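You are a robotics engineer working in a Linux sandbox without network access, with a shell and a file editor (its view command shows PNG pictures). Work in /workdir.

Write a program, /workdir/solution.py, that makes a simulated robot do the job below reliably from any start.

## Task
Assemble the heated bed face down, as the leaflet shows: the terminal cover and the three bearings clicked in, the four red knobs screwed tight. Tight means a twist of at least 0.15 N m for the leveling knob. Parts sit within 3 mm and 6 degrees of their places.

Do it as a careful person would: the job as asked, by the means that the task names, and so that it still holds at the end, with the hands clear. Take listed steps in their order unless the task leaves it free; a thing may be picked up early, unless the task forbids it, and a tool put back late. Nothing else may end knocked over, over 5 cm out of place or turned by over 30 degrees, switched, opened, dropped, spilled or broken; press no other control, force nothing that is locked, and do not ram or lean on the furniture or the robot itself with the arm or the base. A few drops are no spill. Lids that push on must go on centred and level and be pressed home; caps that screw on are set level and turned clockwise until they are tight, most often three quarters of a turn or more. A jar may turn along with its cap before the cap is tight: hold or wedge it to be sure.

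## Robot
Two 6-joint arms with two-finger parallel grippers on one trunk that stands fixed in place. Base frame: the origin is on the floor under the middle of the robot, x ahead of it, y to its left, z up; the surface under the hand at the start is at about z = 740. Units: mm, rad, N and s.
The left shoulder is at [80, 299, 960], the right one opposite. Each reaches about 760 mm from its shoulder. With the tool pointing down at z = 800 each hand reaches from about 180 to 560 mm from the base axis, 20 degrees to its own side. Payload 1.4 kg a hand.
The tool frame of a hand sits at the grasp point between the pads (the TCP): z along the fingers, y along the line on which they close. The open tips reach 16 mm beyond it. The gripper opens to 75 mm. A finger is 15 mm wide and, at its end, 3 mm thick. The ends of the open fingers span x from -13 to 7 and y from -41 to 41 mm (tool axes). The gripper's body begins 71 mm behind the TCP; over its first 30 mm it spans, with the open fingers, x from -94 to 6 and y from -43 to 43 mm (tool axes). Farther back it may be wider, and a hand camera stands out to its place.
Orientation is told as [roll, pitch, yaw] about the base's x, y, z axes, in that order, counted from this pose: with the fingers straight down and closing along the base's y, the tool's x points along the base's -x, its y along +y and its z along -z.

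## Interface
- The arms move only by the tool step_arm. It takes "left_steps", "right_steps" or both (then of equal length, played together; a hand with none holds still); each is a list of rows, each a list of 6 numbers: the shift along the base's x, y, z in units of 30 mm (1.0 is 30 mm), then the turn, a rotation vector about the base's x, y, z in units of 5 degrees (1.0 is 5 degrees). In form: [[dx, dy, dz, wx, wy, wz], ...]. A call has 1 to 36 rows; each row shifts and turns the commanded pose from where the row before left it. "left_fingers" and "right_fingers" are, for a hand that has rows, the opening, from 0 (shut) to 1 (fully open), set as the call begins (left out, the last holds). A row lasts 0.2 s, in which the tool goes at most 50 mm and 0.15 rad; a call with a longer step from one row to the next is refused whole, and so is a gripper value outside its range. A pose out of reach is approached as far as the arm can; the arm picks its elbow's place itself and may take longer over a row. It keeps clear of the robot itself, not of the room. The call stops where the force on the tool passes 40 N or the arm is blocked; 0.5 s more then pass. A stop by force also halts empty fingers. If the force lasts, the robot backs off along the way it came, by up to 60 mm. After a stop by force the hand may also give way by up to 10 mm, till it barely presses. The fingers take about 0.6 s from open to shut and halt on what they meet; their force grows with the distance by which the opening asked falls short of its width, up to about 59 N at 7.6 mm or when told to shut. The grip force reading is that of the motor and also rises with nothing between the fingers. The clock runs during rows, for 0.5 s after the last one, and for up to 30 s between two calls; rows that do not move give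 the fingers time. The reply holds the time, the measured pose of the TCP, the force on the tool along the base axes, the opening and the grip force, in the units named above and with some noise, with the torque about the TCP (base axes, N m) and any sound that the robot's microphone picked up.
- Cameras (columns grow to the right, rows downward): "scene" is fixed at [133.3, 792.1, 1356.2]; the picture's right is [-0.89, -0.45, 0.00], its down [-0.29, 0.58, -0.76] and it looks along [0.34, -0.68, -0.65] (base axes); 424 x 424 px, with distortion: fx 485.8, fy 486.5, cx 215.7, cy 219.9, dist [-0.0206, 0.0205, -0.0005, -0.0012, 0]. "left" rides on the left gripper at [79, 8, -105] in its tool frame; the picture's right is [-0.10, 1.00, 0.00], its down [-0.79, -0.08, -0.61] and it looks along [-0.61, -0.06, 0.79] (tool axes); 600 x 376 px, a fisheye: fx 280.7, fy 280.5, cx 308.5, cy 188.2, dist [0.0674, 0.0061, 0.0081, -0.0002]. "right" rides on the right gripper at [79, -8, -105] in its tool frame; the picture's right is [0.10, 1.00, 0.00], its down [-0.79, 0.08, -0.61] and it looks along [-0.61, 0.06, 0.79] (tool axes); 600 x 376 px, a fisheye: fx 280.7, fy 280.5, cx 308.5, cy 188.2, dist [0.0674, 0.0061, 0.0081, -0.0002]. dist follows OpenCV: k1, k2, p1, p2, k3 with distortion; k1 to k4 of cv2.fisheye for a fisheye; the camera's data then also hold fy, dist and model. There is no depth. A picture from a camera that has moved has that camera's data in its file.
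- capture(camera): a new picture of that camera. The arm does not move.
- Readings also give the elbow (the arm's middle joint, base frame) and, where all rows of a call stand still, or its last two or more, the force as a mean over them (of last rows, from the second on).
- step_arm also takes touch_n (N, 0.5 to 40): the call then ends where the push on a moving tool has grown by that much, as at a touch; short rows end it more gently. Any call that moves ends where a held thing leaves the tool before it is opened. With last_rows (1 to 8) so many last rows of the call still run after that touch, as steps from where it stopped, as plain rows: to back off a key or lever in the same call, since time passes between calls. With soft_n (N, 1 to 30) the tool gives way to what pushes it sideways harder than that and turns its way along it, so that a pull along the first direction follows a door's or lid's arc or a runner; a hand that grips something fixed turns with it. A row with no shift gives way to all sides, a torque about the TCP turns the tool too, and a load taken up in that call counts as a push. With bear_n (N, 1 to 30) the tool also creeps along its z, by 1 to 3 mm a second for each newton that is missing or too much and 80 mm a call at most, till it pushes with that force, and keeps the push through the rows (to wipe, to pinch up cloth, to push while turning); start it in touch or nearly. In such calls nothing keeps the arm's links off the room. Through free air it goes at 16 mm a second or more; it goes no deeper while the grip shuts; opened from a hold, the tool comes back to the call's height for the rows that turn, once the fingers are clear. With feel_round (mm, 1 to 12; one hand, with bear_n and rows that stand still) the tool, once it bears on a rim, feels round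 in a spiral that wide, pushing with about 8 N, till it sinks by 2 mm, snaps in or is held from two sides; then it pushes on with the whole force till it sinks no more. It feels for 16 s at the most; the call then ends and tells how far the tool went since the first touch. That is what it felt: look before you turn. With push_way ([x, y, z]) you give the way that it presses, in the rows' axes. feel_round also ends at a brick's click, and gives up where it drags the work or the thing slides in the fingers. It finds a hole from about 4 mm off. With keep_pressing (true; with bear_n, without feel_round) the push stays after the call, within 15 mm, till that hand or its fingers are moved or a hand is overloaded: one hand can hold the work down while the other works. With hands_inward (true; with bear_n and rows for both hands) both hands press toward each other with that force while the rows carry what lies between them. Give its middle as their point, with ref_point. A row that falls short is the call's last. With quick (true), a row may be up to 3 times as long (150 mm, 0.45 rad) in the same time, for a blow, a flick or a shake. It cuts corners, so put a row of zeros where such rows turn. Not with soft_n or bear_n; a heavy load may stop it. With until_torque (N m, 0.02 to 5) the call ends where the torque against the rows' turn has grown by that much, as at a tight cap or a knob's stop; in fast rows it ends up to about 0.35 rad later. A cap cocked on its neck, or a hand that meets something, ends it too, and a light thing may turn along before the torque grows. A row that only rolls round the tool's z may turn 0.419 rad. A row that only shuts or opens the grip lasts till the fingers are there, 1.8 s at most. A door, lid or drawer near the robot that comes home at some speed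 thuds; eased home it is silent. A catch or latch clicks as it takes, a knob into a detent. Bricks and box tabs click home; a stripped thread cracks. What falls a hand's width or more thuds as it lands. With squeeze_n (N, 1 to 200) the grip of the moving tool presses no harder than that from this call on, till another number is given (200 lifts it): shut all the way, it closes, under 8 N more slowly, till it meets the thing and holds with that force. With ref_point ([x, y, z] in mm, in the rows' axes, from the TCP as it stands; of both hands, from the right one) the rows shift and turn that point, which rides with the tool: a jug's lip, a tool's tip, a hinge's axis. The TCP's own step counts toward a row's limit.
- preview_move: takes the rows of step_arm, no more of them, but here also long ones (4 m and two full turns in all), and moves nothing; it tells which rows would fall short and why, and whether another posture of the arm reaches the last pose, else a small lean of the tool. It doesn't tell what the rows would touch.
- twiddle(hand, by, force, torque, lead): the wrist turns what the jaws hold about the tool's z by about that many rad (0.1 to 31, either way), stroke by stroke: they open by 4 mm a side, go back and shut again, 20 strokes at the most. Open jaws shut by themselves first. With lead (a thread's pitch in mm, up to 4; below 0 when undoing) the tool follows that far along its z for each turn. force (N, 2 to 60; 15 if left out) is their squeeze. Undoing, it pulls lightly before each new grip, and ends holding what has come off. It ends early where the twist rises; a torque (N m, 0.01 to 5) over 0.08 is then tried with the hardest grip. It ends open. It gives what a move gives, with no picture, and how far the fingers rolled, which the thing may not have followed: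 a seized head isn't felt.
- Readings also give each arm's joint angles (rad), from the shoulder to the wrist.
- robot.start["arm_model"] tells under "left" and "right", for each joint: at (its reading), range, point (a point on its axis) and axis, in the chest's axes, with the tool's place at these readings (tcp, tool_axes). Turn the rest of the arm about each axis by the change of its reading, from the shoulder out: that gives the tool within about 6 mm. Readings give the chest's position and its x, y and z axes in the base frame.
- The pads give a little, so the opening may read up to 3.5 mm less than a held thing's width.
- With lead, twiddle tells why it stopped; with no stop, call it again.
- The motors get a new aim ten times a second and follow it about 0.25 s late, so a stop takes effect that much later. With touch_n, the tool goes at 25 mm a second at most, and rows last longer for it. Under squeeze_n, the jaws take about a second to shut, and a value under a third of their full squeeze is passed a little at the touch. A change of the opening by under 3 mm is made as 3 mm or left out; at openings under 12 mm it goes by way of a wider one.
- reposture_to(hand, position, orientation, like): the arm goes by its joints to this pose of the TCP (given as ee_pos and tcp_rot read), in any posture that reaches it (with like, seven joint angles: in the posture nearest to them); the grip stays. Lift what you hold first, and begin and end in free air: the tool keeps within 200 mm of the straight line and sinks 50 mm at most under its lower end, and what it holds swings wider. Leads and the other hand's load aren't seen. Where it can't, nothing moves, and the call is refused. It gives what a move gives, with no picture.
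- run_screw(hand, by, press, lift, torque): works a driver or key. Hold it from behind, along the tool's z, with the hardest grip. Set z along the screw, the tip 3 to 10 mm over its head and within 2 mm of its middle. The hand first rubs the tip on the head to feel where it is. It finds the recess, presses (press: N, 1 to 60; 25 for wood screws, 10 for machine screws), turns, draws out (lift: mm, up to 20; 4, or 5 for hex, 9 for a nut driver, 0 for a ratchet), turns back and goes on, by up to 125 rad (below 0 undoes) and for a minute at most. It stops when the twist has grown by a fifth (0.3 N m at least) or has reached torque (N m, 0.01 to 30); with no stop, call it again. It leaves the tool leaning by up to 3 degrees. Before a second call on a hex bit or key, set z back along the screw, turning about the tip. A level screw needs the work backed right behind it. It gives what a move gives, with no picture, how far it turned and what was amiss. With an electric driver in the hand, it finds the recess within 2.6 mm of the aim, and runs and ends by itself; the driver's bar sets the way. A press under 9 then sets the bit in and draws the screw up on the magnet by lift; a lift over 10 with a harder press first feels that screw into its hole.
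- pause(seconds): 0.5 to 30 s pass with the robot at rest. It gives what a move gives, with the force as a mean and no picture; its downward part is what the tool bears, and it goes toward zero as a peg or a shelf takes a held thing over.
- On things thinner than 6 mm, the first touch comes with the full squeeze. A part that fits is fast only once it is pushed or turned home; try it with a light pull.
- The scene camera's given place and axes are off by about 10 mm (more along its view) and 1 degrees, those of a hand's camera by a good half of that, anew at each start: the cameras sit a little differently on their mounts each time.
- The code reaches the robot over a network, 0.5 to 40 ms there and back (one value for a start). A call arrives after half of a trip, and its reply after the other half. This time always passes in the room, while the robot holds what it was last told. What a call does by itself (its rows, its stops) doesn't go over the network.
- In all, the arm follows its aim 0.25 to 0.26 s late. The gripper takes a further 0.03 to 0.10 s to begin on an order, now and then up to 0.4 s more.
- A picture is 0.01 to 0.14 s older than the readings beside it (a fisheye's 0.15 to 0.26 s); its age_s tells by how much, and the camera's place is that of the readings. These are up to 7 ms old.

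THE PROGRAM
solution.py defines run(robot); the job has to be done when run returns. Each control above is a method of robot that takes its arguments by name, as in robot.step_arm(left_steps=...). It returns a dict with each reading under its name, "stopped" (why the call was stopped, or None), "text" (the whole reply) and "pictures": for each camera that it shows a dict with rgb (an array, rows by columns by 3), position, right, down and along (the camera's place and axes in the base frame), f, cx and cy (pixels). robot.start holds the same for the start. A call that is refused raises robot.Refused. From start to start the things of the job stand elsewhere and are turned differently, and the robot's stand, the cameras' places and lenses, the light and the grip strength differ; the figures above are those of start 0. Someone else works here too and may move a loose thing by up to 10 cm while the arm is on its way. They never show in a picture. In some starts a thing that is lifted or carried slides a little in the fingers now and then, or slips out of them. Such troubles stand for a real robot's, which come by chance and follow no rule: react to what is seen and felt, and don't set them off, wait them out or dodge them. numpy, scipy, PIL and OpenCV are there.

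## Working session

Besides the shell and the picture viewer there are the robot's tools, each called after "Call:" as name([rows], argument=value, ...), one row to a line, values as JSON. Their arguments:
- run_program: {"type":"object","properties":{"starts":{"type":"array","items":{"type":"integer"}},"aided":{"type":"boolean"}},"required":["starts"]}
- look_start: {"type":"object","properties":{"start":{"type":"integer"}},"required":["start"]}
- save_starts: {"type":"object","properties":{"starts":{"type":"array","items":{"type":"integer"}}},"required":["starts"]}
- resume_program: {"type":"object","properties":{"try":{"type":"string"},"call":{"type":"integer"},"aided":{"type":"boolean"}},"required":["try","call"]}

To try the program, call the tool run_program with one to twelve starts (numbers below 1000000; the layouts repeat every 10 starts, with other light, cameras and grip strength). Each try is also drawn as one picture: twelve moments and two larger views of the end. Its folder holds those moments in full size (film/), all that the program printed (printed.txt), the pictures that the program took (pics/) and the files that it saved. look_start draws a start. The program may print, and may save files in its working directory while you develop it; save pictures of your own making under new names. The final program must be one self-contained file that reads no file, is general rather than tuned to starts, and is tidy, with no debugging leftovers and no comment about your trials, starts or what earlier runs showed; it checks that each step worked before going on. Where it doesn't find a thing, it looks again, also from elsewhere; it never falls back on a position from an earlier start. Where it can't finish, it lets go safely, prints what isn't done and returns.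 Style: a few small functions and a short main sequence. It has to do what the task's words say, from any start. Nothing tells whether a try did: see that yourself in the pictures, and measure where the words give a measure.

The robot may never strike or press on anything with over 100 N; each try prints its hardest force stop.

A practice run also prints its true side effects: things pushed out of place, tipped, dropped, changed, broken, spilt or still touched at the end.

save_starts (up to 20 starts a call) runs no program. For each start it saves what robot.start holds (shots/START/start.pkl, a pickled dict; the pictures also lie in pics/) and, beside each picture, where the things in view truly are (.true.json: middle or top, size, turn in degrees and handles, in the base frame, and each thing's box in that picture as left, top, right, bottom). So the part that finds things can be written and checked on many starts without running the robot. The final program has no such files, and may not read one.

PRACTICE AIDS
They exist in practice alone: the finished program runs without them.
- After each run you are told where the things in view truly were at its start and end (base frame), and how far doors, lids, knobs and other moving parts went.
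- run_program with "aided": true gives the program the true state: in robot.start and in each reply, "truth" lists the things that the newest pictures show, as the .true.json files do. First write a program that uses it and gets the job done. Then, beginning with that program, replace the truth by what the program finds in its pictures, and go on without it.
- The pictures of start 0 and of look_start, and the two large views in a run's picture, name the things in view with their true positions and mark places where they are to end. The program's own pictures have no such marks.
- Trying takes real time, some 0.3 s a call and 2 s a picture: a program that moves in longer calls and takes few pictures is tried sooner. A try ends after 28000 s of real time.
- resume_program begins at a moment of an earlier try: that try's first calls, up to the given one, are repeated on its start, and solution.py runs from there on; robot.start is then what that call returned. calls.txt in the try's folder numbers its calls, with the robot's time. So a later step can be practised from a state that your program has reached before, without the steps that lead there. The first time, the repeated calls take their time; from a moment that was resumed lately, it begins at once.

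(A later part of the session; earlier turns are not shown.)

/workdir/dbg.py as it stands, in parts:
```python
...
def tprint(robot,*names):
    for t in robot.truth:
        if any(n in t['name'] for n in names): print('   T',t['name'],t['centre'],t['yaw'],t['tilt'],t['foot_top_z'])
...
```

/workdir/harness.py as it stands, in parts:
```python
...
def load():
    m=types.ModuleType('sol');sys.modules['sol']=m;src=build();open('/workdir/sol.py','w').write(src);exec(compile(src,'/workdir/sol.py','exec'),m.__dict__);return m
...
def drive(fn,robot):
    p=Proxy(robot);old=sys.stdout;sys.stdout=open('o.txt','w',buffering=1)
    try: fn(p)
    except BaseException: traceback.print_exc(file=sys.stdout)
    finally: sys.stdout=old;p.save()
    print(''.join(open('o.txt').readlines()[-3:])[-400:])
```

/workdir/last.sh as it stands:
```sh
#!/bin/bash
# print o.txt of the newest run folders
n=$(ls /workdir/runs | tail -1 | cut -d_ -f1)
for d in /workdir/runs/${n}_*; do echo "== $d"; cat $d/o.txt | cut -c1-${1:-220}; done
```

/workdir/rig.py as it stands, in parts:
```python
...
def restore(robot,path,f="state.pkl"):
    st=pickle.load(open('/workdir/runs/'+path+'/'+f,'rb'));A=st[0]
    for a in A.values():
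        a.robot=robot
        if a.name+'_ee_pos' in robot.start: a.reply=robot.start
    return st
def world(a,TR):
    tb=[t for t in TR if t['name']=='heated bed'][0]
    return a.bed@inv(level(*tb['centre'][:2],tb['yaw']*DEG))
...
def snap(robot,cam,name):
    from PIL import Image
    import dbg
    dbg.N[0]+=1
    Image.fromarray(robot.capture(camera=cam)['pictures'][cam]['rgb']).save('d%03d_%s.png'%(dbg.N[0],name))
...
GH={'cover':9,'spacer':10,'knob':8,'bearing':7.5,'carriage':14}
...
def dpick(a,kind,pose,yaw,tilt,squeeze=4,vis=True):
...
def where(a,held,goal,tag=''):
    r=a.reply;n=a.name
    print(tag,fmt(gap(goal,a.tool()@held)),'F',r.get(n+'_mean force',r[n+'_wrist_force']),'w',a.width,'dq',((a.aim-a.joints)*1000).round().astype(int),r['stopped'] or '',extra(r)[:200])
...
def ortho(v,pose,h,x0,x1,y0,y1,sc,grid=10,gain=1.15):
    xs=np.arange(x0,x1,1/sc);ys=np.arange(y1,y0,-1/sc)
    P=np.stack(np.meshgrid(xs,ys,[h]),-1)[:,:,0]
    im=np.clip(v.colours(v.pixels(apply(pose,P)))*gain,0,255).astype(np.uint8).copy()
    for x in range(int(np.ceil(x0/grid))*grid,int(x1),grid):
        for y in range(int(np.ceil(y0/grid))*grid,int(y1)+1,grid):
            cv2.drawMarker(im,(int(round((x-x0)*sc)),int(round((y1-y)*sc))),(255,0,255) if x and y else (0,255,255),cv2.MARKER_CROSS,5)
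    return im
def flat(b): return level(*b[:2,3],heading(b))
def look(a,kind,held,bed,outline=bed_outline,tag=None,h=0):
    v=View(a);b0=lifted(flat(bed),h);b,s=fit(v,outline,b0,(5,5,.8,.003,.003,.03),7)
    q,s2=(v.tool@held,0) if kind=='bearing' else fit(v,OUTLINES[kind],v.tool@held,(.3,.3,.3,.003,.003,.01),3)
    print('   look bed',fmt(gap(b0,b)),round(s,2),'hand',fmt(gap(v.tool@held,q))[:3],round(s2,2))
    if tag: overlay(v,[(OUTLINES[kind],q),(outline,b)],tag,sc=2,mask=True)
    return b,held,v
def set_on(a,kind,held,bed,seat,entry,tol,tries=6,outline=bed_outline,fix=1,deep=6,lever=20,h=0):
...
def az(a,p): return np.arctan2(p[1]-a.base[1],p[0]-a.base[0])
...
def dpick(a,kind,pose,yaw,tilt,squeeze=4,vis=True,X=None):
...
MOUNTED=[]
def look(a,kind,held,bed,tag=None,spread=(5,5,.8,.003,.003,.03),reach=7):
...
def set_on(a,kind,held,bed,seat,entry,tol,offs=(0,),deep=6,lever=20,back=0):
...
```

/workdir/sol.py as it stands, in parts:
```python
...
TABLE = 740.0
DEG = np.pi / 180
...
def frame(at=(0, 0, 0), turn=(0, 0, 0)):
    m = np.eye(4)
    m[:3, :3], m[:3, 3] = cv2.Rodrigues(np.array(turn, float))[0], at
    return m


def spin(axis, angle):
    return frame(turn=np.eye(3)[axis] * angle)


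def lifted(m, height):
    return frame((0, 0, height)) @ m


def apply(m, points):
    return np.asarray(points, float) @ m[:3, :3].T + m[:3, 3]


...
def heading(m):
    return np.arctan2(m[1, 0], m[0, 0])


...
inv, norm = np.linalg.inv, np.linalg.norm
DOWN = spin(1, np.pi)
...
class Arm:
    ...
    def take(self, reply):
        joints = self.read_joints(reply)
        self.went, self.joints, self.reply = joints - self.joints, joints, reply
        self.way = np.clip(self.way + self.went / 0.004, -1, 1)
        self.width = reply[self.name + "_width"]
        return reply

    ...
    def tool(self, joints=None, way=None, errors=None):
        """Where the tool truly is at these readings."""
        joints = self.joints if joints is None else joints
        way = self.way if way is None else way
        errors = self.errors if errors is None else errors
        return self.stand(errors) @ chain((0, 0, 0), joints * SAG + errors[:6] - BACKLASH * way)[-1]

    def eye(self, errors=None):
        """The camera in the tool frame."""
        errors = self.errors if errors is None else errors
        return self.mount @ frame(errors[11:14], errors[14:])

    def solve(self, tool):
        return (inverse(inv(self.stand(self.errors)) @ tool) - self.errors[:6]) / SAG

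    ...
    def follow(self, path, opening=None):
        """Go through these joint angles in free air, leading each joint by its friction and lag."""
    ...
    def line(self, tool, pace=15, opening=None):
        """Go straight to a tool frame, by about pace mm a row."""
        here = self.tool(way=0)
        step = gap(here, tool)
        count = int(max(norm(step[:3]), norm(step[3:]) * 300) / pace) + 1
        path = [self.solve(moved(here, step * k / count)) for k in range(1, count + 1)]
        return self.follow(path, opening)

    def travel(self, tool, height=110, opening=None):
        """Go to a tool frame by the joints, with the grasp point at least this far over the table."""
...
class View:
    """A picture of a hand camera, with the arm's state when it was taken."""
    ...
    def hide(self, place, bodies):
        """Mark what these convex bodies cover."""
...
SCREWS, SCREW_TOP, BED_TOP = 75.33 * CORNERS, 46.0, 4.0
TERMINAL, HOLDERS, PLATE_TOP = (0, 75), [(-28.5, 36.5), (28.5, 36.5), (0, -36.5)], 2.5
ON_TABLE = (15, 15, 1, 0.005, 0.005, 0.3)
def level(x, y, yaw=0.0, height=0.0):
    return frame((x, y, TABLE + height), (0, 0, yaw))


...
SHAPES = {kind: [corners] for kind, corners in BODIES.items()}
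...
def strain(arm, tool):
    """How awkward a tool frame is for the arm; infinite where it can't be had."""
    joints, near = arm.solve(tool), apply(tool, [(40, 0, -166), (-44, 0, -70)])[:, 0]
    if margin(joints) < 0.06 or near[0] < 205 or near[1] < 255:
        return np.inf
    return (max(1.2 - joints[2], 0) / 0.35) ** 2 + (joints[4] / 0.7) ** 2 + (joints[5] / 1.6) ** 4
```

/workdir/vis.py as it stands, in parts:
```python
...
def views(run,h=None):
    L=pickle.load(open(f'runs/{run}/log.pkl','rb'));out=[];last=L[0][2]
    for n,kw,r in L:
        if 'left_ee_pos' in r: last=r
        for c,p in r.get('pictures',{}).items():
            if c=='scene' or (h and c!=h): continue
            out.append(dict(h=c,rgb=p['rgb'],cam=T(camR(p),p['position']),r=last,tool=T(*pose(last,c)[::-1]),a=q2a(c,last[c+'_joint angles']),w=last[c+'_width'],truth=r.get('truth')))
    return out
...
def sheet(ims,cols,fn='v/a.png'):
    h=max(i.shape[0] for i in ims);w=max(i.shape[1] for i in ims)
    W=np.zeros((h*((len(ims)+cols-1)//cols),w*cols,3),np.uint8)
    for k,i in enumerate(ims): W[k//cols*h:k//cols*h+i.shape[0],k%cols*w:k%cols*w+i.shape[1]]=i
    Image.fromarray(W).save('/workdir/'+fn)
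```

```bash
cd /workdir && ./last.sh 150
```

```text
== /workdir/runs/037_start0
plan bearing 0.8 left 0 6 [-0.52  0.81  1.46  0.84 -0.14 -1.03]
bearing hover [-1.4  0.1  0.   0.   0.  -1.4] 0.6
shut tcp [405.6 337.8 757.5] cmd [406.  337.5 757.5] F [-0.08, 0.18, 0.01] T [-0.04, 0.03, -0.04] w 13.7 54.0 dq [ 0  0  0 -2  0  0] None 
held [-0.5  0.3  0.1  0.   0.  -0.4] 0.71
free z [0.  0.1 0.1 0.  0.  0. ] 0.72
pad in part [0.4 0.  8.5]
   look bed [ 0.7  0.   0.5  0.  -0.   0.5] 0.97 hand [0. 0. 0.] 0
   look bed [-1.  -0.   0.3  0.  -0.  -0.2] 1.0 hand [0. 0. 0.] 0
  settle 0.50 miss [ 0.58 -0.24] h 3.1 turn [-0.1  0.  -0.6]
   look bed [ 0.2  0.   0.4  0.  -0.   0. ] 1.0 hand [0. 0. 0.] 0
  settle 0.50 miss [-0.58  0.18] h 3.2 turn [-0.2  0.2  0.9]
   look bed [ 0.   0.   0.2  0.  -0.   0.1] 1.0 hand [0. 0. 0.] 0
  settle 0.31 miss [-0.3   0.27] h 3.2 turn [-0.2  0.2  0.3]
 DAB off 0.0: 12.0 [ -1.6   2.1 -12.    0.6   1.3   0.1] F [-2.7, 1.4, 3.5] w 13.7 dq [ 0 42 -2 14 -5  5]  
   look bed [-0.7 -0.  -0.7  0.   0.  -0. ] 1.0 hand [0. 0. 0.] 0
   T heated bed [471.0, 100.0, 763.0] -90.0 0 [740.0, 786.0]
F3 [-1.   1.4  0.5  0.3  0.7  0. ] F [5.1, -2.4, 3.1] w 13.7 dq [ -2   8  22 -26  -3   2]  
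F6 [-1.2  0.9  0.   0.3  0.6 -0.1] F [4.8, -1.1, 6.4] w 13.7 dq [ -1  25  25 -23  -7   1]  
F10 [-1.8  1.1 -0.4  0.3  0.7 -0.1] F [4.6, -2.1, 9.7] w 13.7 dq [ -1  45  34 -29 -11   0]  
F15 [-2.   1.6 -1.2  0.3  0.8 -0. ] F [1.6, -1.3, 13.8] w 13.7 dq [ -2  69  47 -36 -16  -1]  
F20 [-2.4  1.2 -1.6  0.1  0.3 -0.1] F [1.7, -1.4, 19.0] w 13.7 dq [  0 102  44 -26 -22  -2]  heard: snap
   T heated bed [471.0, 100.0, 763.0] -90.0 0 [740.0, 786.0]
   T bed carriage [470.0, 99.0, 774.0] -90.0 0 [762.0, 787.0]
   T linear bearing [434.0, 99.0, 774.0] -90.0 3 [767.0, 782.0]
   T linear bearing [315.0, 232.0, 747.0] -21.0 0 [740.0, 755.0]
   T linear bearing [602.0, 303.0, 747.0] -72.0 0 [740.0, 755.0]
   T bed carriage [470.0, 99.0, 774.0] -90.0 0 [762.0, 787.0]
   T linear bearing [434.0, 99.0, 775.0] -90.0 3 [767.0, 783.0]
   T linear bearing [315.0, 232.0, 747.0] -21.0 0 [740.0, 755.0]
   T linear bearing [602.0, 303.0, 747.0] -72.0 0 [740.0, 755.0]
plan bearing 0.6 left 0 9 [-0.37  1.01  1.09  1.01 -0.2  -1.16]
bearing hover [-0.7  2.6 -0.   0.   0.  -0.8] 0.41
bearing hover [-1.3  0.4  0.   0.   0.  -2. ] 0.49
shut tcp [319.8 239.4 757.4] cmd [319.4 239.2 757.3] F [-1.06, 0.09, 0.03] T [-0.02, 0.11, -0.03] w 13.7 48.8 dq [ 0  0  1  1 -3  0] None 
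held [-0.2  0.9 -0.   0.   0.  -0.7] 0.7
free z [ 0.1 -0.1 -0.2  0.   0.  -0. ] 0.72
pad in part [ 0.8 -0.1  8.7]
   look bed [ 0.4  1.7  0.4 -0.   0.  -0.2] 0.98 hand [0. 0. 0.] 0
   look bed [-0.1  0.2  0.2  0.   0.   0.3] 0.95 hand [0. 0. 0.] 0
  settle 0.48 miss [ 0.49 -0.6 ] h 2.6 turn [-0.6  0.5 -0.8]
   look bed [-0.   0.2  0.2  0.   0.   0.1] 0.94 hand [0. 0. 0.] 0
  settle 0.90 miss [-0.58 -0.13] h 4.1 turn [-0.3  1.3 -0.6]
   look bed [ 1.  -1.3  0.6  0.   0.  -0.1] 0.94 hand [0. 0. 0.] 0
  settle 1.57 miss [-0.71  1.12] h 4.2 turn [-0.   1.5 -0.6]
 DAB off 0.0: 9.5 [-3.4  2.8 -9.5  0.6  3.  -0.6] F [-10.0, 2.9, 4.0] w 13.7 dq [-1 47  7 -1 -1  1]  
   look bed [-1.7  1.4 -0.2  0.   0.   0.1] 0.94 hand [0. 0. 0.] 0
   T heated bed [471.0, 100.0, 763.0] -90.0 0 [740.0, 786.0]
F3 [-1.9  1.2  2.8  0.1  1.5 -0.4] F [7.1, -2.9, 4.7] w 13.7 dq [ -3  -1  55 -57   6  10]  
F6 [-2.2  1.3  2.1  0.   0.9 -0.3] F [7.4, -2.3, 7.1] w 13.7 dq [ -1  31  33 -31   2   7]  
F10 [-2.4  1.5  0.6  0.2  0.8 -0.3] F [2.3, -0.4, 9.1] w 13.7 dq [ -1  54  38 -27  -3   5]  
F15 [-2.9  1.  -0.3  0.1  0.8 -0.3] F [4.5, -1.1, 14.5] w 13.7 dq [  1  84  47 -25  -5   3]  
F20 [-3.1  2.  -1.   0.3  0.8 -0.3] F [2.9, -1.7, 18.3] w 13.7 dq [ -1 113  59 -27 -10   3]  
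F25 [-3.4  2.2 -1.8  0.3  0.8 -0.3] F [0.5, 0.0, 21.5] w 13.7 dq [ -1 140  72 -29 -12   2]  
F30 [-5.5  3.  -3.3  0.5  1.2 -0.3] F [-2.6, 1.3, 27.5] w 13.7 dq [ -1 168  82 -34 -15   1]  
F35 [-7.9  4.  -8.6  0.7  1.9 -0.3] F [0.2, 0.4, 29.2] w 13.7 dq [ -1 186  95 -37 -18   1]  
   T heated bed [471.0, 100.0, 763.0] -90.0 0 [740.0, 786.0]
   T bed carriage [471.0, 99.0, 774.0] -90.0 0 [762.0, 787.0]
   T linear bearing [435.0, 99.0, 775.0] -90.0 3 [767.0, 783.0]
   T linear bearing [507.0, 128.0, 776.0] -89.0 5 [767.0, 785.0]
   T linear bearing [602.0, 303.0, 747.0] -72.0 0 [740.0, 755.0]
   T bed carriage [471.0, 99.0, 774.0] -90.0 0 [762.0, 787.0]
   T linear bearing [435.0, 99.0, 775.0] -90.0 3 [767.0, 783.0]
   T linear bearing [507.0, 128.0, 776.0] -89.0 5 [767.0, 785.0]
   T linear bearing [602.0, 303.0, 747.0] -72.0 0 [740.0, 755.0]
plan bearing 9.1 left 0 36 [-0.32  0.94  1.28  0.7  -0.64 -1.15]
bearing hover [-2.7  3.2 -0.   0.   0.   0.2] 0.6
shut tcp [603.2 321.5 755.8] cmd [603.2 322.3 755.8] F [0.93, 0.53, 0.08] T [-0.02, -0.05, -0.03] w 13.7 48.4 dq [ 0  2 -4  4  1 -3] None 
held [ 0.6 -3.4  0.5  0.   0.  -1. ] 0.85
free z [-0.2  1.3  0.6  0.   0.   0.2] 0.92
pad in part [-2.8 -0.1  8.2]
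   look bed [-0.5 -0.  -0.  -0.   0.   0.1] 0.9 hand [0. 0. 0.] 0
   look bed [-1.  -0.  -0.   0.   0.  -0.2] 1.0 hand [0. 0. 0.] 0
  settle 0.46 miss [1.19 0.13] h 1.8 turn [ 0.6 -0.2 -0.5]
   look bed [ 0.2  0.   0.  -0.  -0.   0. ] 0.95 hand [0. 0. 0.] 0
  settle 0.44 miss [-0.16 -0.37] h 2.1 turn [0.4 0.4 0.4]
 DAB off 0.0: 8.5 [-2.4  0.2 -8.5  0.7  1.4  0.3] F [-6.5, 3.0, 6.9] w 13.7 dq [-2 56  0  4  4  0]  
   look bed [-1.2 -0.  -0.   0.   0.  -0.1] 1.0 hand [0. 0. 0.] 0
   T heated bed [471.0, 100.0, 763.0] -90.0 0 [740.0, 786.0]
F3 [-1.6  0.2  3.4  0.1  0.8  0.4] F [6.4, -0.1, 5.2] w 13.7 dq [ -1  20  22 -12  24  -9]  
F6 [-2.1  0.3  2.7  0.2  0.7  0.3] F [2.6, 0.5, 5.3] w 13.7 dq [ 0 39 26  3 43 -9]  
F10 [-2.4  0.9  2.   0.3  0.8  0.4] F [-0.1, 0.9, 8.6] w 13.7 dq [ 0 63 38 18 68 -9]  
F15 [-2.7  1.5  1.1  0.4  0.7  0.4] F [2.8, -0.6, 15.3] w 13.7 dq [ -1  93  51  38 103 -10]  
F20 [-3.2  2.4 -0.1  0.6  0.8  0.3] F [0.2, -0.1, 18.2] w 13.7 dq [ -1 121  66  55 137  -7]  
F25 [-5.7  3.9 -4.8  1.1  1.1  0.1] F [-1.2, 0.7, 22.8] w 14.0 dq [  0 146  76  75 167  -3]  
F30 [-8.   5.7 -9.6  1.4  1.8  0.2] F [0.1, -0.6, 26.8] w 14.0 dq [ -2 167  91  91 201  -4]  
F35 [-1.2  0.2  1.2 -0.   0.2 -0. ] F [-2.1, 1.3, 0.8] w 14.0 dq [0 2 0 0 7 0]  stops so far: 1
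   T heated bed [471.0, 100.0, 763.0] -90.0 0 [740.0, 786.0]
   T bed carriage [471.0, 99.0, 774.0] -90.0 0 [762.0, 787.0]
   T linear bearing [435.0, 99.0, 775.0] -90.0 3 [767.0, 783.0]
   T linear bearing [507.0, 128.0, 776.0] -89.0 5 [767.0, 785.0]
   T linear bearing [507.0, 70.0, 776.0] -89.0 6 [767.0, 786.0]
   T bed carriage [471.0, 99.0, 774.0] -90.0 0 [762.0, 787.0]
   T linear bearing [435.0, 99.0, 775.0] -90.0 3 [767.0, 783.0]
   T linear bearing [507.0, 128.0, 776.0] -89.0 5 [767.0, 785.0]
   T linear bearing [507.0, 70.0, 776.0] -90.0 16 [765.0, 787.0]
```

```bash
cd /workdir && python - <<'E'
from PIL import Image
import numpy as np,glob,vis,cv2
fs=sorted(glob.glob('runs/037_start0/d0*.png'));print([f[-16:] for f in fs])
ims=[]
for f in fs:
    if 'pushed' in f: ims.append(cv2.resize(np.array(Image.open(f).convert('RGB'))[90:240,190:430],None,fx=2.5,fy=2.5,interpolation=cv2.INTER_CUBIC))
    if 'done' in f: ims.append(cv2.resize(np.array(Image.open(f).convert('RGB'))[10:160,190:430],None,fx=2.5,fy=2.5,interpolation=cv2.INTER_CUBIC))
vis.sheet(ims,2)
E
```

```text
['t0/d001_held.png', 't0/d002_over.png', '0/d003_touch.png', '/d004_pushed.png', 't0/d005_done.png', 't0/d006_held.png', 't0/d007_over.png', '0/d008_touch.png', '/d009_pushed.png', 't0/d010_done.png', 't0/d011_held.png', 't0/d012_over.png', '0/d013_touch.png', '/d014_pushed.png', 't0/d015_done.png']
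```

View /workdir/v/a.png

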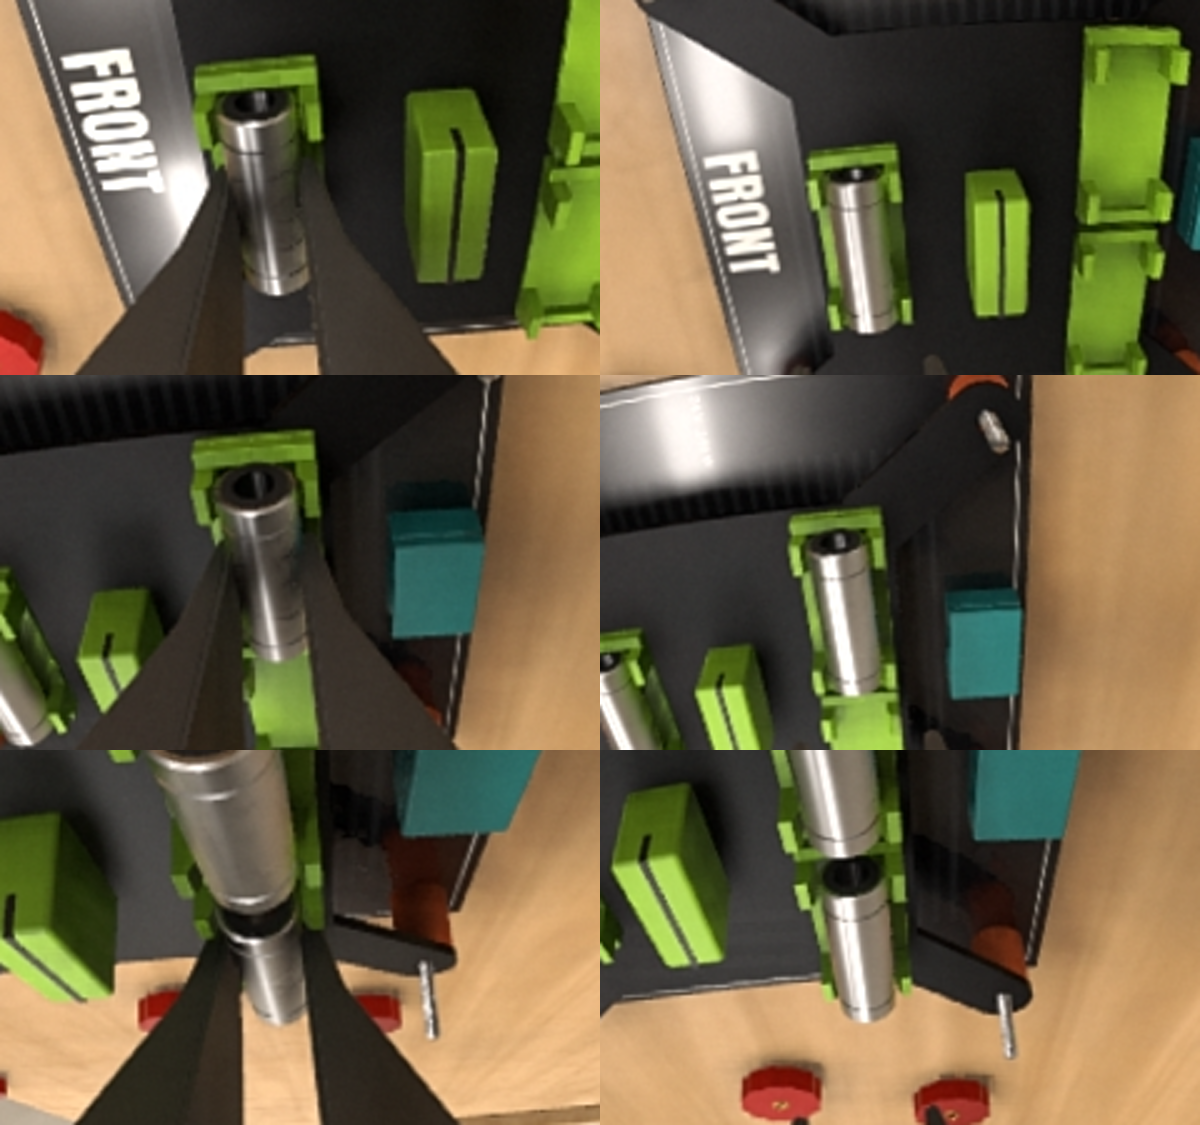

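```bash
cd /workdir && cat > t27.py <<'E'
import harness,pickle
S=harness.load()
from sol import *
from rig import *
import vis
for s in (3,7,11):
    d=pickle.load(open(f'runs/032_start{s}/views.pkl','rb'))
    print(type(d),len(d))
    try: print([(k if isinstance(k,str) else type(k)) for k in (d if not isinstance(d,dict) else d.keys())][:30], [type(x) for x in d[0]] if not isinstance(d,dict) else '')
    except Exception as e: print(e)
E
python t27.py; grep -l views.pkl t*.py; cat t24.py | head -40
```

```text
<class 'list'> 28
[<class 'tuple'>, <class 'tuple'>, <class 'tuple'>, <class 'tuple'>, <class 'tuple'>, <class 'tuple'>, <class 'tuple'>, <class 'tuple'>, <class 'tuple'>, <class 'tuple'>, <class 'tuple'>, <class 'tuple'>, <class 'tuple'>, <class 'tuple'>, <class 'tuple'>, <class 'tuple'>, <class 'tuple'>, <class 'tuple'>, <class 'tuple'>, <class 'tuple'>, <class 'tuple'>, <class 'tuple'>, <class 'tuple'>, <class 'tuple'>, <class 'tuple'>, <class 'tuple'>, <class 'tuple'>, <class 'tuple'>] [<class 'str'>, <class 'numpy.ndarray'>, <class 'sol.View'>]
<class 'list'> 36
[<class 'tuple'>, <class 'tuple'>, <class 'tuple'>, <class 'tuple'>, <class 'tuple'>, <class 'tuple'>, <class 'tuple'>, <class 'tuple'>, <class 'tuple'>, <class 'tuple'>, <class 'tuple'>, <class 'tuple'>, <class 'tuple'>, <class 'tuple'>, <class 'tuple'>, <class 'tuple'>, <class 'tuple'>, <class 'tuple'>, <class 'tuple'>, <class 'tuple'>, <class 'tuple'>, <class 'tuple'>, <class 'tuple'>, <class 'tuple'>, <class 'tuple'>, <class 'tuple'>, <class 'tuple'>, <class 'tuple'>, <class 'tuple'>, <class 'tuple'>] [<class 'str'>, <class 'numpy.ndarray'>, <class 'sol.View'>]
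<class 'list'> 36
[<class 'tuple'>, <class 'tuple'>, <class 'tuple'>, <class 'tuple'>, <class 'tuple'>, <class 'tuple'>, <class 'tuple'>, <class 'tuple'>, <class 'tuple'>, <class 'tuple'>, <class 'tuple'>, <class 'tuple'>, <class 'tuple'>, <class 'tuple'>, <class 'tuple'>, <class 'tuple'>, <class 'tuple'>, <class 'tuple'>, <class 'tuple'>, <class 'tuple'>, <class 'tuple'>, <class 'tuple'>, <class 'tuple'>, <class 'tuple'>, <class 'tuple'>, <class 'tuple'>, <class 'tuple'>, <class 'tuple'>, <class 'tuple'>, <class 'tuple'>] [<class 'str'>, <class 'numpy.ndarray'>, <class 'sol.View'>]
t20.py
t24.py
t25.py
t26.py
t27.py
import harness,pickle;S=harness.load()
from sol import *
from dbg import *
from rig import fmt
import vis,sys
W=[(s,)+w for s in (3,7,11) for w in pickle.load(open(f'runs/032_start{s}/views.pkl','rb'))]
M={'cover':(lambda d:block(d[0],d[1],0,d[2]),'teal',[31.6,21.6,13.6]),'spacer':(lambda d:cylinder(d[0],0,d[1]),'red',[8,18]),'knob':(lambda d:cylinder(d[0],0,d[1]),'red',[17.4,13])}
for kind in ('cover','spacer','knob'):
  body,tint,d0=M[kind]
  for S_ in (3,7,11):
    d=np.array(d0,float);R=[]
    for s,k,p,v in W:
        if k!=kind or s!=S_: continue
        q,sh=fit(v,solid(body(d),tint),p,(8,8,.05,.001,.001,.1 if kind=='cover' else 1e-4),10)
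        if sh<.5: continue
        seen=inv(v.camera)@q;B=body(d);seg=silhouette(B,inv(seen)[:3,3])
        idx=np.array([[norm(B-e,axis=1).argmin() for e in sg] for sg in seg])
        pts,uv,n=edge_points(v,seen,seg,1.5);f=v.free(uv);o,st=find_edges(v,uv,n,tint,3);ok=f&(st>20)
        dd=seg[:,1]-seg[:,0];t=np.clip(((pts[:,None]-seg[:,0])*dd).sum(-1)/(dd*dd).sum(-1),0,1);i=norm(seg[:,0]+t[...,None]*dd-pts[:,None],axis=-1).argmin(1)
        t=t[np.arange(len(i)),i];R.append((v,seen,idx[i][ok],t[ok],(uv+o[:,None]*n)[ok],n[ok]))
    nd=len(d)
    def res(x):
        r=[];B=body(x[:nd])
        for k,(v,seen,ix,t,uv,n) in enumerate(R):
            e=x[nd+4*k:nd+4*k+4];P=B[ix[:,0]]+t[:,None]*(B[ix[:,1]]-B[ix[:,0]])
            r.append(((v.project(apply(seen@frame(e[:3],(0,0,e[3]/50*(kind=='cover'))),P))-uv)*n).sum(1));r.append([e[2]/.7,e[3]/10])
        return np.concatenate(r)
    x=least_squares(res,np.r_[d,np.zeros(4*len(R))],loss='soft_l1',f_scale=.5);print(kind,S_,len(R),x.x[:nd].round(2),'z',x.x[nd+2::4].round(1),'rms',res(x.x).std().round(2))
ims=[]
for s,k,p,v in W:
    if k in('knob','bearing'):
        c=v.pixels(apply(p,(0,0,7))).astype(int);ims.append(cv2.resize(np.clip(v.rgb,0,255).astype(np.uint8)[max(c[1]-55,0):,c[0]-55:][:110,:110],None,fx=2,fy=2,interpolation=cv2.INTER_CUBIC))
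vis.sheet(ims[::2],6)
```

```bash
cd /workdir && cat > solution.py <<'E'
import sys
sys.path.insert(0,'/workdir')
import harness,pickle,time
S=harness.load()
from sol import *
from dbg import *
from rig import *
def main(robot):
    A,V,TR,bed=restore(robot,'036_start0');X=world(A['left'],TR);bed=flat(bed)
    MOUNTED.extend([('cover',frame((0,75,4))),('carriage',frame((0,0,22)))]+[('spacer',frame((*s,4))) for s in SCREWS])
    a=A['left'];W=[]
    for p,yaw,tilt,h in [((0,0),0,-15,110),((0,0),0,20,85),((0,20),0,-25,100),((0,0),-90,-15,110),((0,0),-90,20,85),((0,-20),0,35,80),((0,36),-90,-25,95),((0,0),-45,0,100)]:
        spot=apply(bed,(*p,30));T=spin(2,yaw*DEG)@spin(1,-tilt*DEG)@DOWN
        sight=apply(T@a.eye(),(0,-np.sin(.3),np.cos(.3)))-(T@a.eye())[:3,3];c=(T@a.eye())[:3,3]
        d=(TABLE+h+c[2]-spot[2])/-sight[2];T=frame(spot-sight*d-c)@T
        if strain(a,T)==np.inf: print('skip',p,yaw,tilt);continue
        a.travel(T,opening=75);b,v=look(a,None,np.eye(4),bed);W.append((v,b))
    pickle.dump(W,open('views.pkl','wb'));print('\n\n\n')
def run(robot): harness.drive(main,robot)
E
```

```text
(no output)
```

Call:
resume_program(try="036_start0", call=377, aided=true)

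```text
start 0: the program ran to its end; ended at 524 s after 8 calls; force stops 0; side effects: none; picture: runs/038_start0/film.png
truly, at the start (base frame, mm): heated bed middle [470.0, 100.0, 763.0], turned -90.0 degrees; silicone spacer middle [638.0, 140.0, 749.0], turned -167.0 degrees; silicone spacer middle [310.0, 474.0, 749.0], turned 56.0 degrees; silicone spacer middle [471.0, 228.0, 749.0], turned -121.0 degrees; silicone spacer middle [309.0, 434.0, 749.0], turned 115.0 degrees; bed carriage middle [441.0, -232.0, 752.0], turned -83.0 degrees; terminal cover middle [523.0, 428.0, 747.0], turned 69.0 degrees; linear bearing middle [402.0, 329.0, 747.0], turned -77.0 degrees; linear bearing middle [315.0, 232.0, 747.0], turned -21.0 degrees; linear bearing middle [602.0, 303.0, 747.0], turned -72.0 degrees; leveling knob middle [331.0, 20.0, 746.0], turned 42.0 degrees; leveling knob middle [534.0, -90.0, 746.0], turned 155.0 degrees; leveling knob middle [459.0, -67.0, 746.0], turned 168.0 degrees; leveling knob middle [296.0, -202.0, 746.0], turned -168.0 degrees; bearing rest middle [505.0, 310.0, 748.0], turned -90.0 degrees
truly, at the end (base frame, mm): heated bed middle [471.0, 100.0, 763.0], turned -90.0 degrees; silicone spacer middle [396.0, 25.0, 753.0], turned 177.0 degrees; silicone spacer middle [546.0, 176.0, 753.0], turned 8.0 degrees; silicone spacer middle [546.0, 26.0, 753.0], turned -140.0 degrees; silicone spacer middle [396.0, 175.0, 753.0], turned 68.0 degrees; bed carriage middle [471.0, 99.0, 774.0], turned -90.0 degrees; terminal cover middle [546.0, 100.0, 751.0], turned 90.0 degrees; linear bearing middle [402.0, 329.0, 747.0], turned -77.0 degrees; linear bearing middle [315.0, 232.0, 747.0], turned -21.0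 degrees; linear bearing middle [602.0, 303.0, 747.0], turned -72.0 degrees; leveling knob middle [331.0, 20.0, 746.0], turned 42.0 degrees; leveling knob middle [534.0, -90.0, 746.0], turned 155.0 degrees; leveling knob middle [459.0, -67.0, 746.0], turned 168.0 degrees; leveling knob middle [296.0, -202.0, 746.0], turned -168.0 degrees; bearing rest middle [505.0, 310.0, 748.0], turned -90.0 degrees; leaflet middle [786.0, 100.0, 873.0], turned -93.0 degrees
```

```bash
cd /workdir && ./last.sh 150; cat > t27.py <<'E'
import harness,pickle
S=harness.load()
from sol import *
from rig import *
import vis
W=pickle.load(open('runs/038_start0/views.pkl','rb'))
vis.sheet([np.clip(v.rgb,0,255).astype(np.uint8)[:260] for v,b in W],2)
E
python t27.py
```

```text
== /workdir/runs/038_start0
skip (0, 0) 0 -15
   look bed [-0.   1.3  0.4  0.  -0.   0.2] 0.99 hand [0. 0. 0.] 0
skip (0, 20) 0 -25
skip (0, 0) -90 -15
   look bed [ 0.6  0.   0.2 -0.  -0.   0.1] 0.98 hand [0. 0. 0.] 0
   look bed [-0.7  0.3  0.1  0.  -0.   0.2] 0.97 hand [0. 0. 0.] 0
skip (0, 36) -90 -25
   look bed [ 0.1  2.2 -0.4  0.   0.   0.2] 0.92 hand [0. 0. 0.] 0
```

View /workdir/v/a.png

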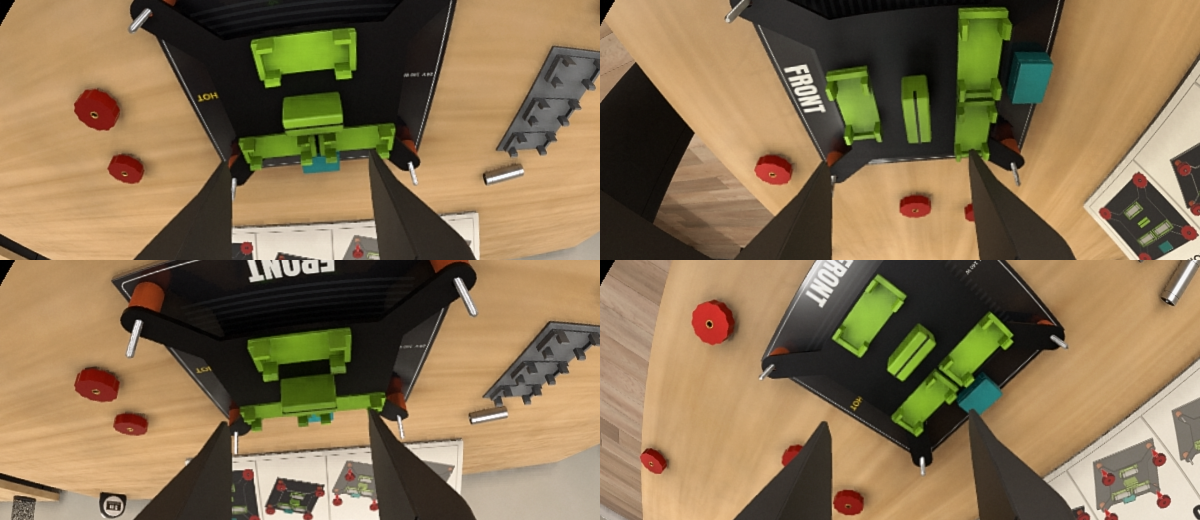

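```bash
cd /workdir && cat > t27.py <<'E'
import harness,pickle
S=harness.load()
from sol import *
from rig import *
import vis
W=pickle.load(open('runs/038_start0/views.pkl','rb'))
ims=[]
for v,b in W:
    c=inv(b)@v.camera;print(c[:3,3].round(1))
    ims.append(ortho(v,b,27,-64,64,-56,56,5,10,1.2))
vis.sheet(ims,2)
E
python t27.py
```

```text
[  -5.5 -114.3  162.9]
[-111.6    3.7  160. ]
[  -9.6 -158.5  124.1]
[-47.6 -42.5 218.7]
```

View /workdir/v/a.png

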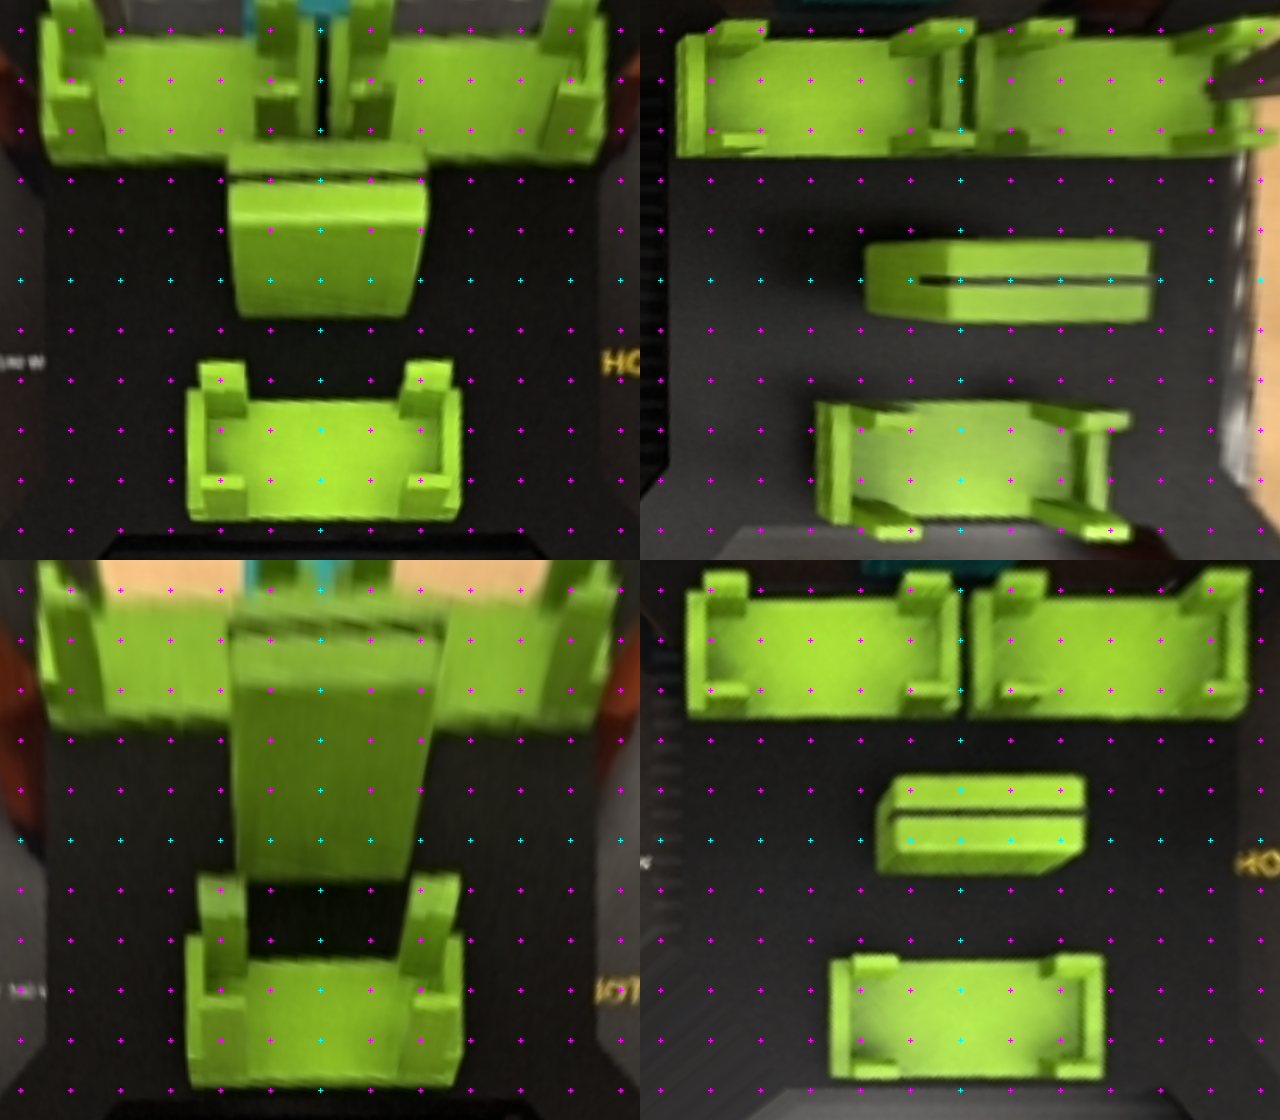

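```bash
cd /workdir
sed -i 's/\[(-28.5, 36.5), (28.5, 36.5), (0, -36.5)\]/[(-28.2, 36), (28.2, 36), (0, -36)]/' p3_things.py
cat > solution.py <<'E'
import sys
sys.path.insert(0,'/workdir')
import harness,pickle,time
S=harness.load()
from sol import *
from dbg import *
from rig import *
def main(robot):
    A,V,TR,bed=restore(robot,'036_start0');X=world(A['left'],TR);bed=flat(bed)
    MOUNTED.extend([('cover',frame((0,75,4))),('carriage',frame((0,0,22)))]+[('spacer',frame((*s,4))) for s in SCREWS])
    a=A['left'];GH['knob']=9
    pose=X@level(331,20,42*DEG);y=az(a,(396,175))
    held=dpick(a,'knob',pose,y,0,10,X=X)
    seat=frame((-75.33,-75.33,24.5));seat=seat@spin(2,heading(inv(bed)@a.tool()@held))
    bed,ok=set_on(a,'knob',held,bed,seat,21.5,.4,deep=25)
    snap(robot,a.name,'on');tprint(robot,'knob','heated')
    print([t for t in robot.truth if 'knob' in t['name']][:1])
    pickle.dump((A,V,TR,bed,held,seat),open('state.pkl','wb'));print('calls',len(robot.log)-1)
    r=a.take(robot.twiddle(hand=a.name,by=6.3,lead=0.7));print(r['text']);where(a,held,bed@seat,'tw')
    snap(robot,a.name,'tw');tprint(robot,'knob','heated')
    print('\n\n\n')
def run(robot): harness.drive(main,robot)
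E
```

```text
(no output)
```

Call:
resume_program(try="036_start0", call=377, aided=true)

```text
start 0: the program ran to its end; ended at 557 s after 25 calls; force stops 0; side effects: none; picture: runs/039_start0/film.png
truly, at the start (base frame, mm): heated bed middle [470.0, 100.0, 763.0], turned -90.0 degrees; silicone spacer middle [638.0, 140.0, 749.0], turned -167.0 degrees; silicone spacer middle [310.0, 474.0, 749.0], turned 56.0 degrees; silicone spacer middle [471.0, 228.0, 749.0], turned -121.0 degrees; silicone spacer middle [309.0, 434.0, 749.0], turned 115.0 degrees; bed carriage middle [441.0, -232.0, 752.0], turned -83.0 degrees; terminal cover middle [523.0, 428.0, 747.0], turned 69.0 degrees; linear bearing middle [402.0, 329.0, 747.0], turned -77.0 degrees; linear bearing middle [315.0, 232.0, 747.0], turned -21.0 degrees; linear bearing middle [602.0, 303.0, 747.0], turned -72.0 degrees; leveling knob middle [331.0, 20.0, 746.0], turned 42.0 degrees; leveling knob middle [534.0, -90.0, 746.0], turned 155.0 degrees; leveling knob middle [459.0, -67.0, 746.0], turned 168.0 degrees; leveling knob middle [296.0, -202.0, 746.0], turned -168.0 degrees; bearing rest middle [505.0, 310.0, 748.0], turned -90.0 degrees
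truly, at the end (base frame, mm): heated bed middle [471.0, 100.0, 763.0], turned -90.0 degrees; silicone spacer middle [396.0, 25.0, 753.0], turned 177.0 degrees; silicone spacer middle [546.0, 176.0, 753.0], turned 8.0 degrees; silicone spacer middle [546.0, 26.0, 753.0], turned -140.0 degrees; silicone spacer middle [396.0, 175.0, 753.0], turned 68.0 degrees; bed carriage middle [471.0, 99.0, 774.0], turned -90.0 degrees; terminal cover middle [546.0, 100.0, 751.0], turned 90.0 degrees; linear bearing middle [402.0, 329.0, 747.0], turned -77.0 degrees; linear bearing middle [315.0, 232.0, 747.0], turned -21.0 degrees; linear bearing middle [602.0, 303.0, 747.0], turned -72.0 degrees; leveling knob middle [431.0, 191.0, 750.0], turned -66.0 degrees; leveling knob middle [534.0, -90.0, 746.0], turned 155.0 degrees; leveling knob middle [459.0, -67.0, 746.0], turned 168.0 degrees; leveling knob middle [296.0, -202.0, 746.0], turned -168.0 degrees; bearing rest middle [505.0, 310.0, 748.0], turned -90.0 degrees; leaflet middle [786.0, 100.0, 873.0], turned -93.0 degrees
```

```bash
cd /workdir && ./last.sh 400
```

```text
== /workdir/runs/039_start0
knob hover [-0.1  1.3 -0.1  0.   0.  14.8] 0.99
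shut tcp [341.6  27.4 758.9] cmd [341.7  27.4 758.7] F [-2.86, 2.31, 0.02] T [-0.06, -0.02, 0.04] w 34.7 55.5 dq [ 1  0  1 -1 -1  0] None 
held [ 0.1 -0.1 -0.2  0.   0.   0.7] 0.99
free z [ 0.1 -0.1 -0.2 -0.  -0.  -0.1] 0.99
pad in part [ 0.  -0.1 10. ]
   look bed [-1.6 -0.6 -0.   0.  -0.  -0.2] 0.98 hand [-0.1  0.1  0.1] 0.92
   look bed [ 0.6  0.7  0.  -0.   0.   0.3] 0.98 hand [-0.1  0.1  0.1] 0.92
  settle 0.29 miss [-0.06 -0.1 ] h 2.2 turn [ 0.  -0.1  0. ]
 DAB off 0.0: 1.7 [-0.6  0.2 -1.7  0.2  0.5  0. ] F [-4.7, 1.3, 3.0] w 34.7 dq [ 0 39  1 -1  0  4]  
   look bed [-0.4  0.3 -0.  -0.  -0.  -0. ] 0.95 hand [-0.1  0.   0.1] 0.91
   T heated bed [471.0, 100.0, 763.0] -90.0 0 [740.0, 786.0]
   T heated bed [471.0, 100.0, 763.0] -90.0 0 [740.0, 786.0]
   T leveling knob [395.0, 175.0, 792.0] 43.0 0 [785.0, 799.0]
   T leveling knob [534.0, -90.0, 746.0] 155.0 0 [740.0, 753.0]
   T leveling knob [459.0, -67.0, 746.0] 168.0 0 [740.0, 753.0]
   T leveling knob [296.0, -202.0, 746.0] -168.0 0 [740.0, 753.0]
[{'name': 'leveling knob', 'centre': [395.0, 175.0, 792.0], 'size': [36.0, 36.0, 13.0], 'yaw': 43.0, 'tilt': 0, 'foot_top_z': [785.0, 799.0]}]
calls 23
t: 556.9
left_ee_pos: [401.5, 180.8, 801.0]
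left_tcp_rot: [0.0, -0.047, -1.955]
left_wrist_force: [-1.1, 0.1, 2.3]
left_mean force: [-0.68, 0.67, 0.9]
left_torque: [0.02, 0.06, -0.02]
left_width: 0.0
left_finger_force: 0.0
left_joint angles: [0.436, 0.534, 0.0, 1.885, 0.719, 1.524, -1.518]
left_elbow: [200.0, 235.0, 1186.9]
right_ee_pos: [256.9, -415.7, 943.0]
right_tcp_rot: [-0.019, 0.051, -0.098]
right_wrist_force: [-0.4, -0.1, 0.4]
right_mean force: [-0.94, 0.15, 0.44]
right_torque: [0.02, 0.03, 0.01]
right_width: 46.4
right_finger_force: 0.1
right_joint angles: [-0.44, 0.04, 0.0, 1.944, 1.201, 1.606, -0.342]
right_elbow: [87.1, -313.0, 1224.1]
chest position: [0.0, 0.0, 959.9]
chest axes: [[1.0, 0.0, 0.0], [0.0, 1.0, 0.0], [0.0, 0.0, 1.0]]
fingers rolled: 1.745
strokes: 2
stopped: the grip shut on nothing
tw [  8.    4.6  19.1   1.5  -1.1 -92.1] F [-0.68, 0.67, 0.9] w 0.0 dq [ 100  132 -244  129    0 1509] the grip shut on nothing fingers rolled: 1.745 | strokes: 2 | stopped: the grip shut on nothing
   T heated bed [471.0, 100.0, 763.0] -90.0 0 [740.0, 786.0]
   T leveling knob [431.0, 191.0, 750.0] -66.0 167 [739.0, 762.0]
   T leveling knob [534.0, -90.0, 746.0] 155.0 0 [740.0, 753.0]
   T leveling knob [459.0, -67.0, 746.0] 168.0 0 [740.0, 753.0]
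   T leveling knob [296.0, -202.0, 746.0] -168.0 0 [740.0, 753.0]
```

```bash
cd /workdir && cat >> rig.py <<'E'
def tk(robot,name='knob',near=None):
    L=[t for t in robot.truth if name in t['name']]
    if not L: return 'unseen'
    t=max(L,key=lambda t:t['centre'][2]) if near is None else min(L,key=lambda t:norm(np.array(t['centre'][:2])-near[:2]))
    return '%s yaw %s tilt %s z %s'%(t['centre'],t['yaw'],t['tilt'],t['foot_top_z'])
def turn(a,axis,angle,sink=0,pace=.12,T0=None,**k):
    T0=a.tool(way=0) if T0 is None else T0;n=int(abs(angle)/pace)+1
    path=[a.solve(frame(axis)@frame((0,0,-sink))@spin(2,angle*i/n)@frame(-np.array(axis))@T0) for i in range(1,n+1)]
    return a.follow(path,**k)
E
cat > solution.py <<'E'
import sys
sys.path.insert(0,'/workdir')
import harness,pickle,time
S=harness.load()
from sol import *
from dbg import *
from rig import *
def main(robot):
    A,V,TR,bed,held,seat=restore(robot,'039_start0')
    a=A['left'];goal=bed@seat;ax=(a.tool()@held)[:3,3];T0=a.tool(way=0);print(a.joints)
    for k in range(5):
        turn(a,ax,-20*DEG,sink=4,T0=frame(ax)@spin(2,-20*k*DEG)@frame(-ax)@T0);where(a,held,goal,'t%d'%k)
        snap(robot,a.name,'t');print(tk(robot),'|',tk(robot,'heated'),a.reply['left_torque'])
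    a.line(lifted(a.tool(),6),3);where(a,held,goal,'up');snap(robot,a.name,'t');print(tk(robot),'|',tk(robot,'heated'))
    print('\n\n\n')
def run(robot): harness.drive(main,robot)
E
```

```text
(no output)
```

Call:
resume_program(try="039_start0", call=400, aided=true)

```text
start 0: the program ran to its end; ended at 544 s after 12 calls; force stops 0; side effects: bed knob0 is still touched; picture: runs/040_start0/film.png
truly, at the start (base frame, mm): heated bed middle [470.0, 100.0, 763.0], turned -90.0 degrees; silicone spacer middle [638.0, 140.0, 749.0], turned -167.0 degrees; silicone spacer middle [310.0, 474.0, 749.0], turned 56.0 degrees; silicone spacer middle [471.0, 228.0, 749.0], turned -121.0 degrees; silicone spacer middle [309.0, 434.0, 749.0], turned 115.0 degrees; bed carriage middle [441.0, -232.0, 752.0], turned -83.0 degrees; terminal cover middle [523.0, 428.0, 747.0], turned 69.0 degrees; linear bearing middle [402.0, 329.0, 747.0], turned -77.0 degrees; linear bearing middle [315.0, 232.0, 747.0], turned -21.0 degrees; linear bearing middle [602.0, 303.0, 747.0], turned -72.0 degrees; leveling knob middle [331.0, 20.0, 746.0], turned 42.0 degrees; leveling knob middle [534.0, -90.0, 746.0], turned 155.0 degrees; leveling knob middle [459.0, -67.0, 746.0], turned 168.0 degrees; leveling knob middle [296.0, -202.0, 746.0], turned -168.0 degrees; bearing rest middle [505.0, 310.0, 748.0], turned -90.0 degrees
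truly, at the end (base frame, mm): heated bed middle [471.0, 100.0, 763.0], turned -90.0 degrees; silicone spacer middle [396.0, 25.0, 753.0], turned 177.0 degrees; silicone spacer middle [546.0, 176.0, 753.0], turned 8.0 degrees; silicone spacer middle [546.0, 26.0, 753.0], turned -140.0 degrees; silicone spacer middle [396.0, 175.0, 753.0], turned 68.0 degrees; bed carriage middle [471.0, 99.0, 774.0], turned -90.0 degrees; terminal cover middle [546.0, 100.0, 751.0], turned 90.0 degrees; linear bearing middle [402.0, 329.0, 747.0], turned -77.0 degrees; linear bearing middle [315.0, 232.0, 747.0], turned -21.0 degrees; linear bearing middle [602.0, 303.0, 747.0], turned -72.0 degrees; leveling knob middle [396.0, 175.0, 796.0], turned -57.0 degrees; leveling knob middle [534.0, -90.0, 746.0], turned 155.0 degrees; leveling knob middle [459.0, -67.0, 746.0], turned 168.0 degrees; leveling knob middle [296.0, -202.0, 746.0], turned -168.0 degrees; bearing rest middle [505.0, 310.0, 748.0], turned -90.0 degrees; leaflet middle [786.0, 100.0, 873.0], turned -93.0 degrees
```

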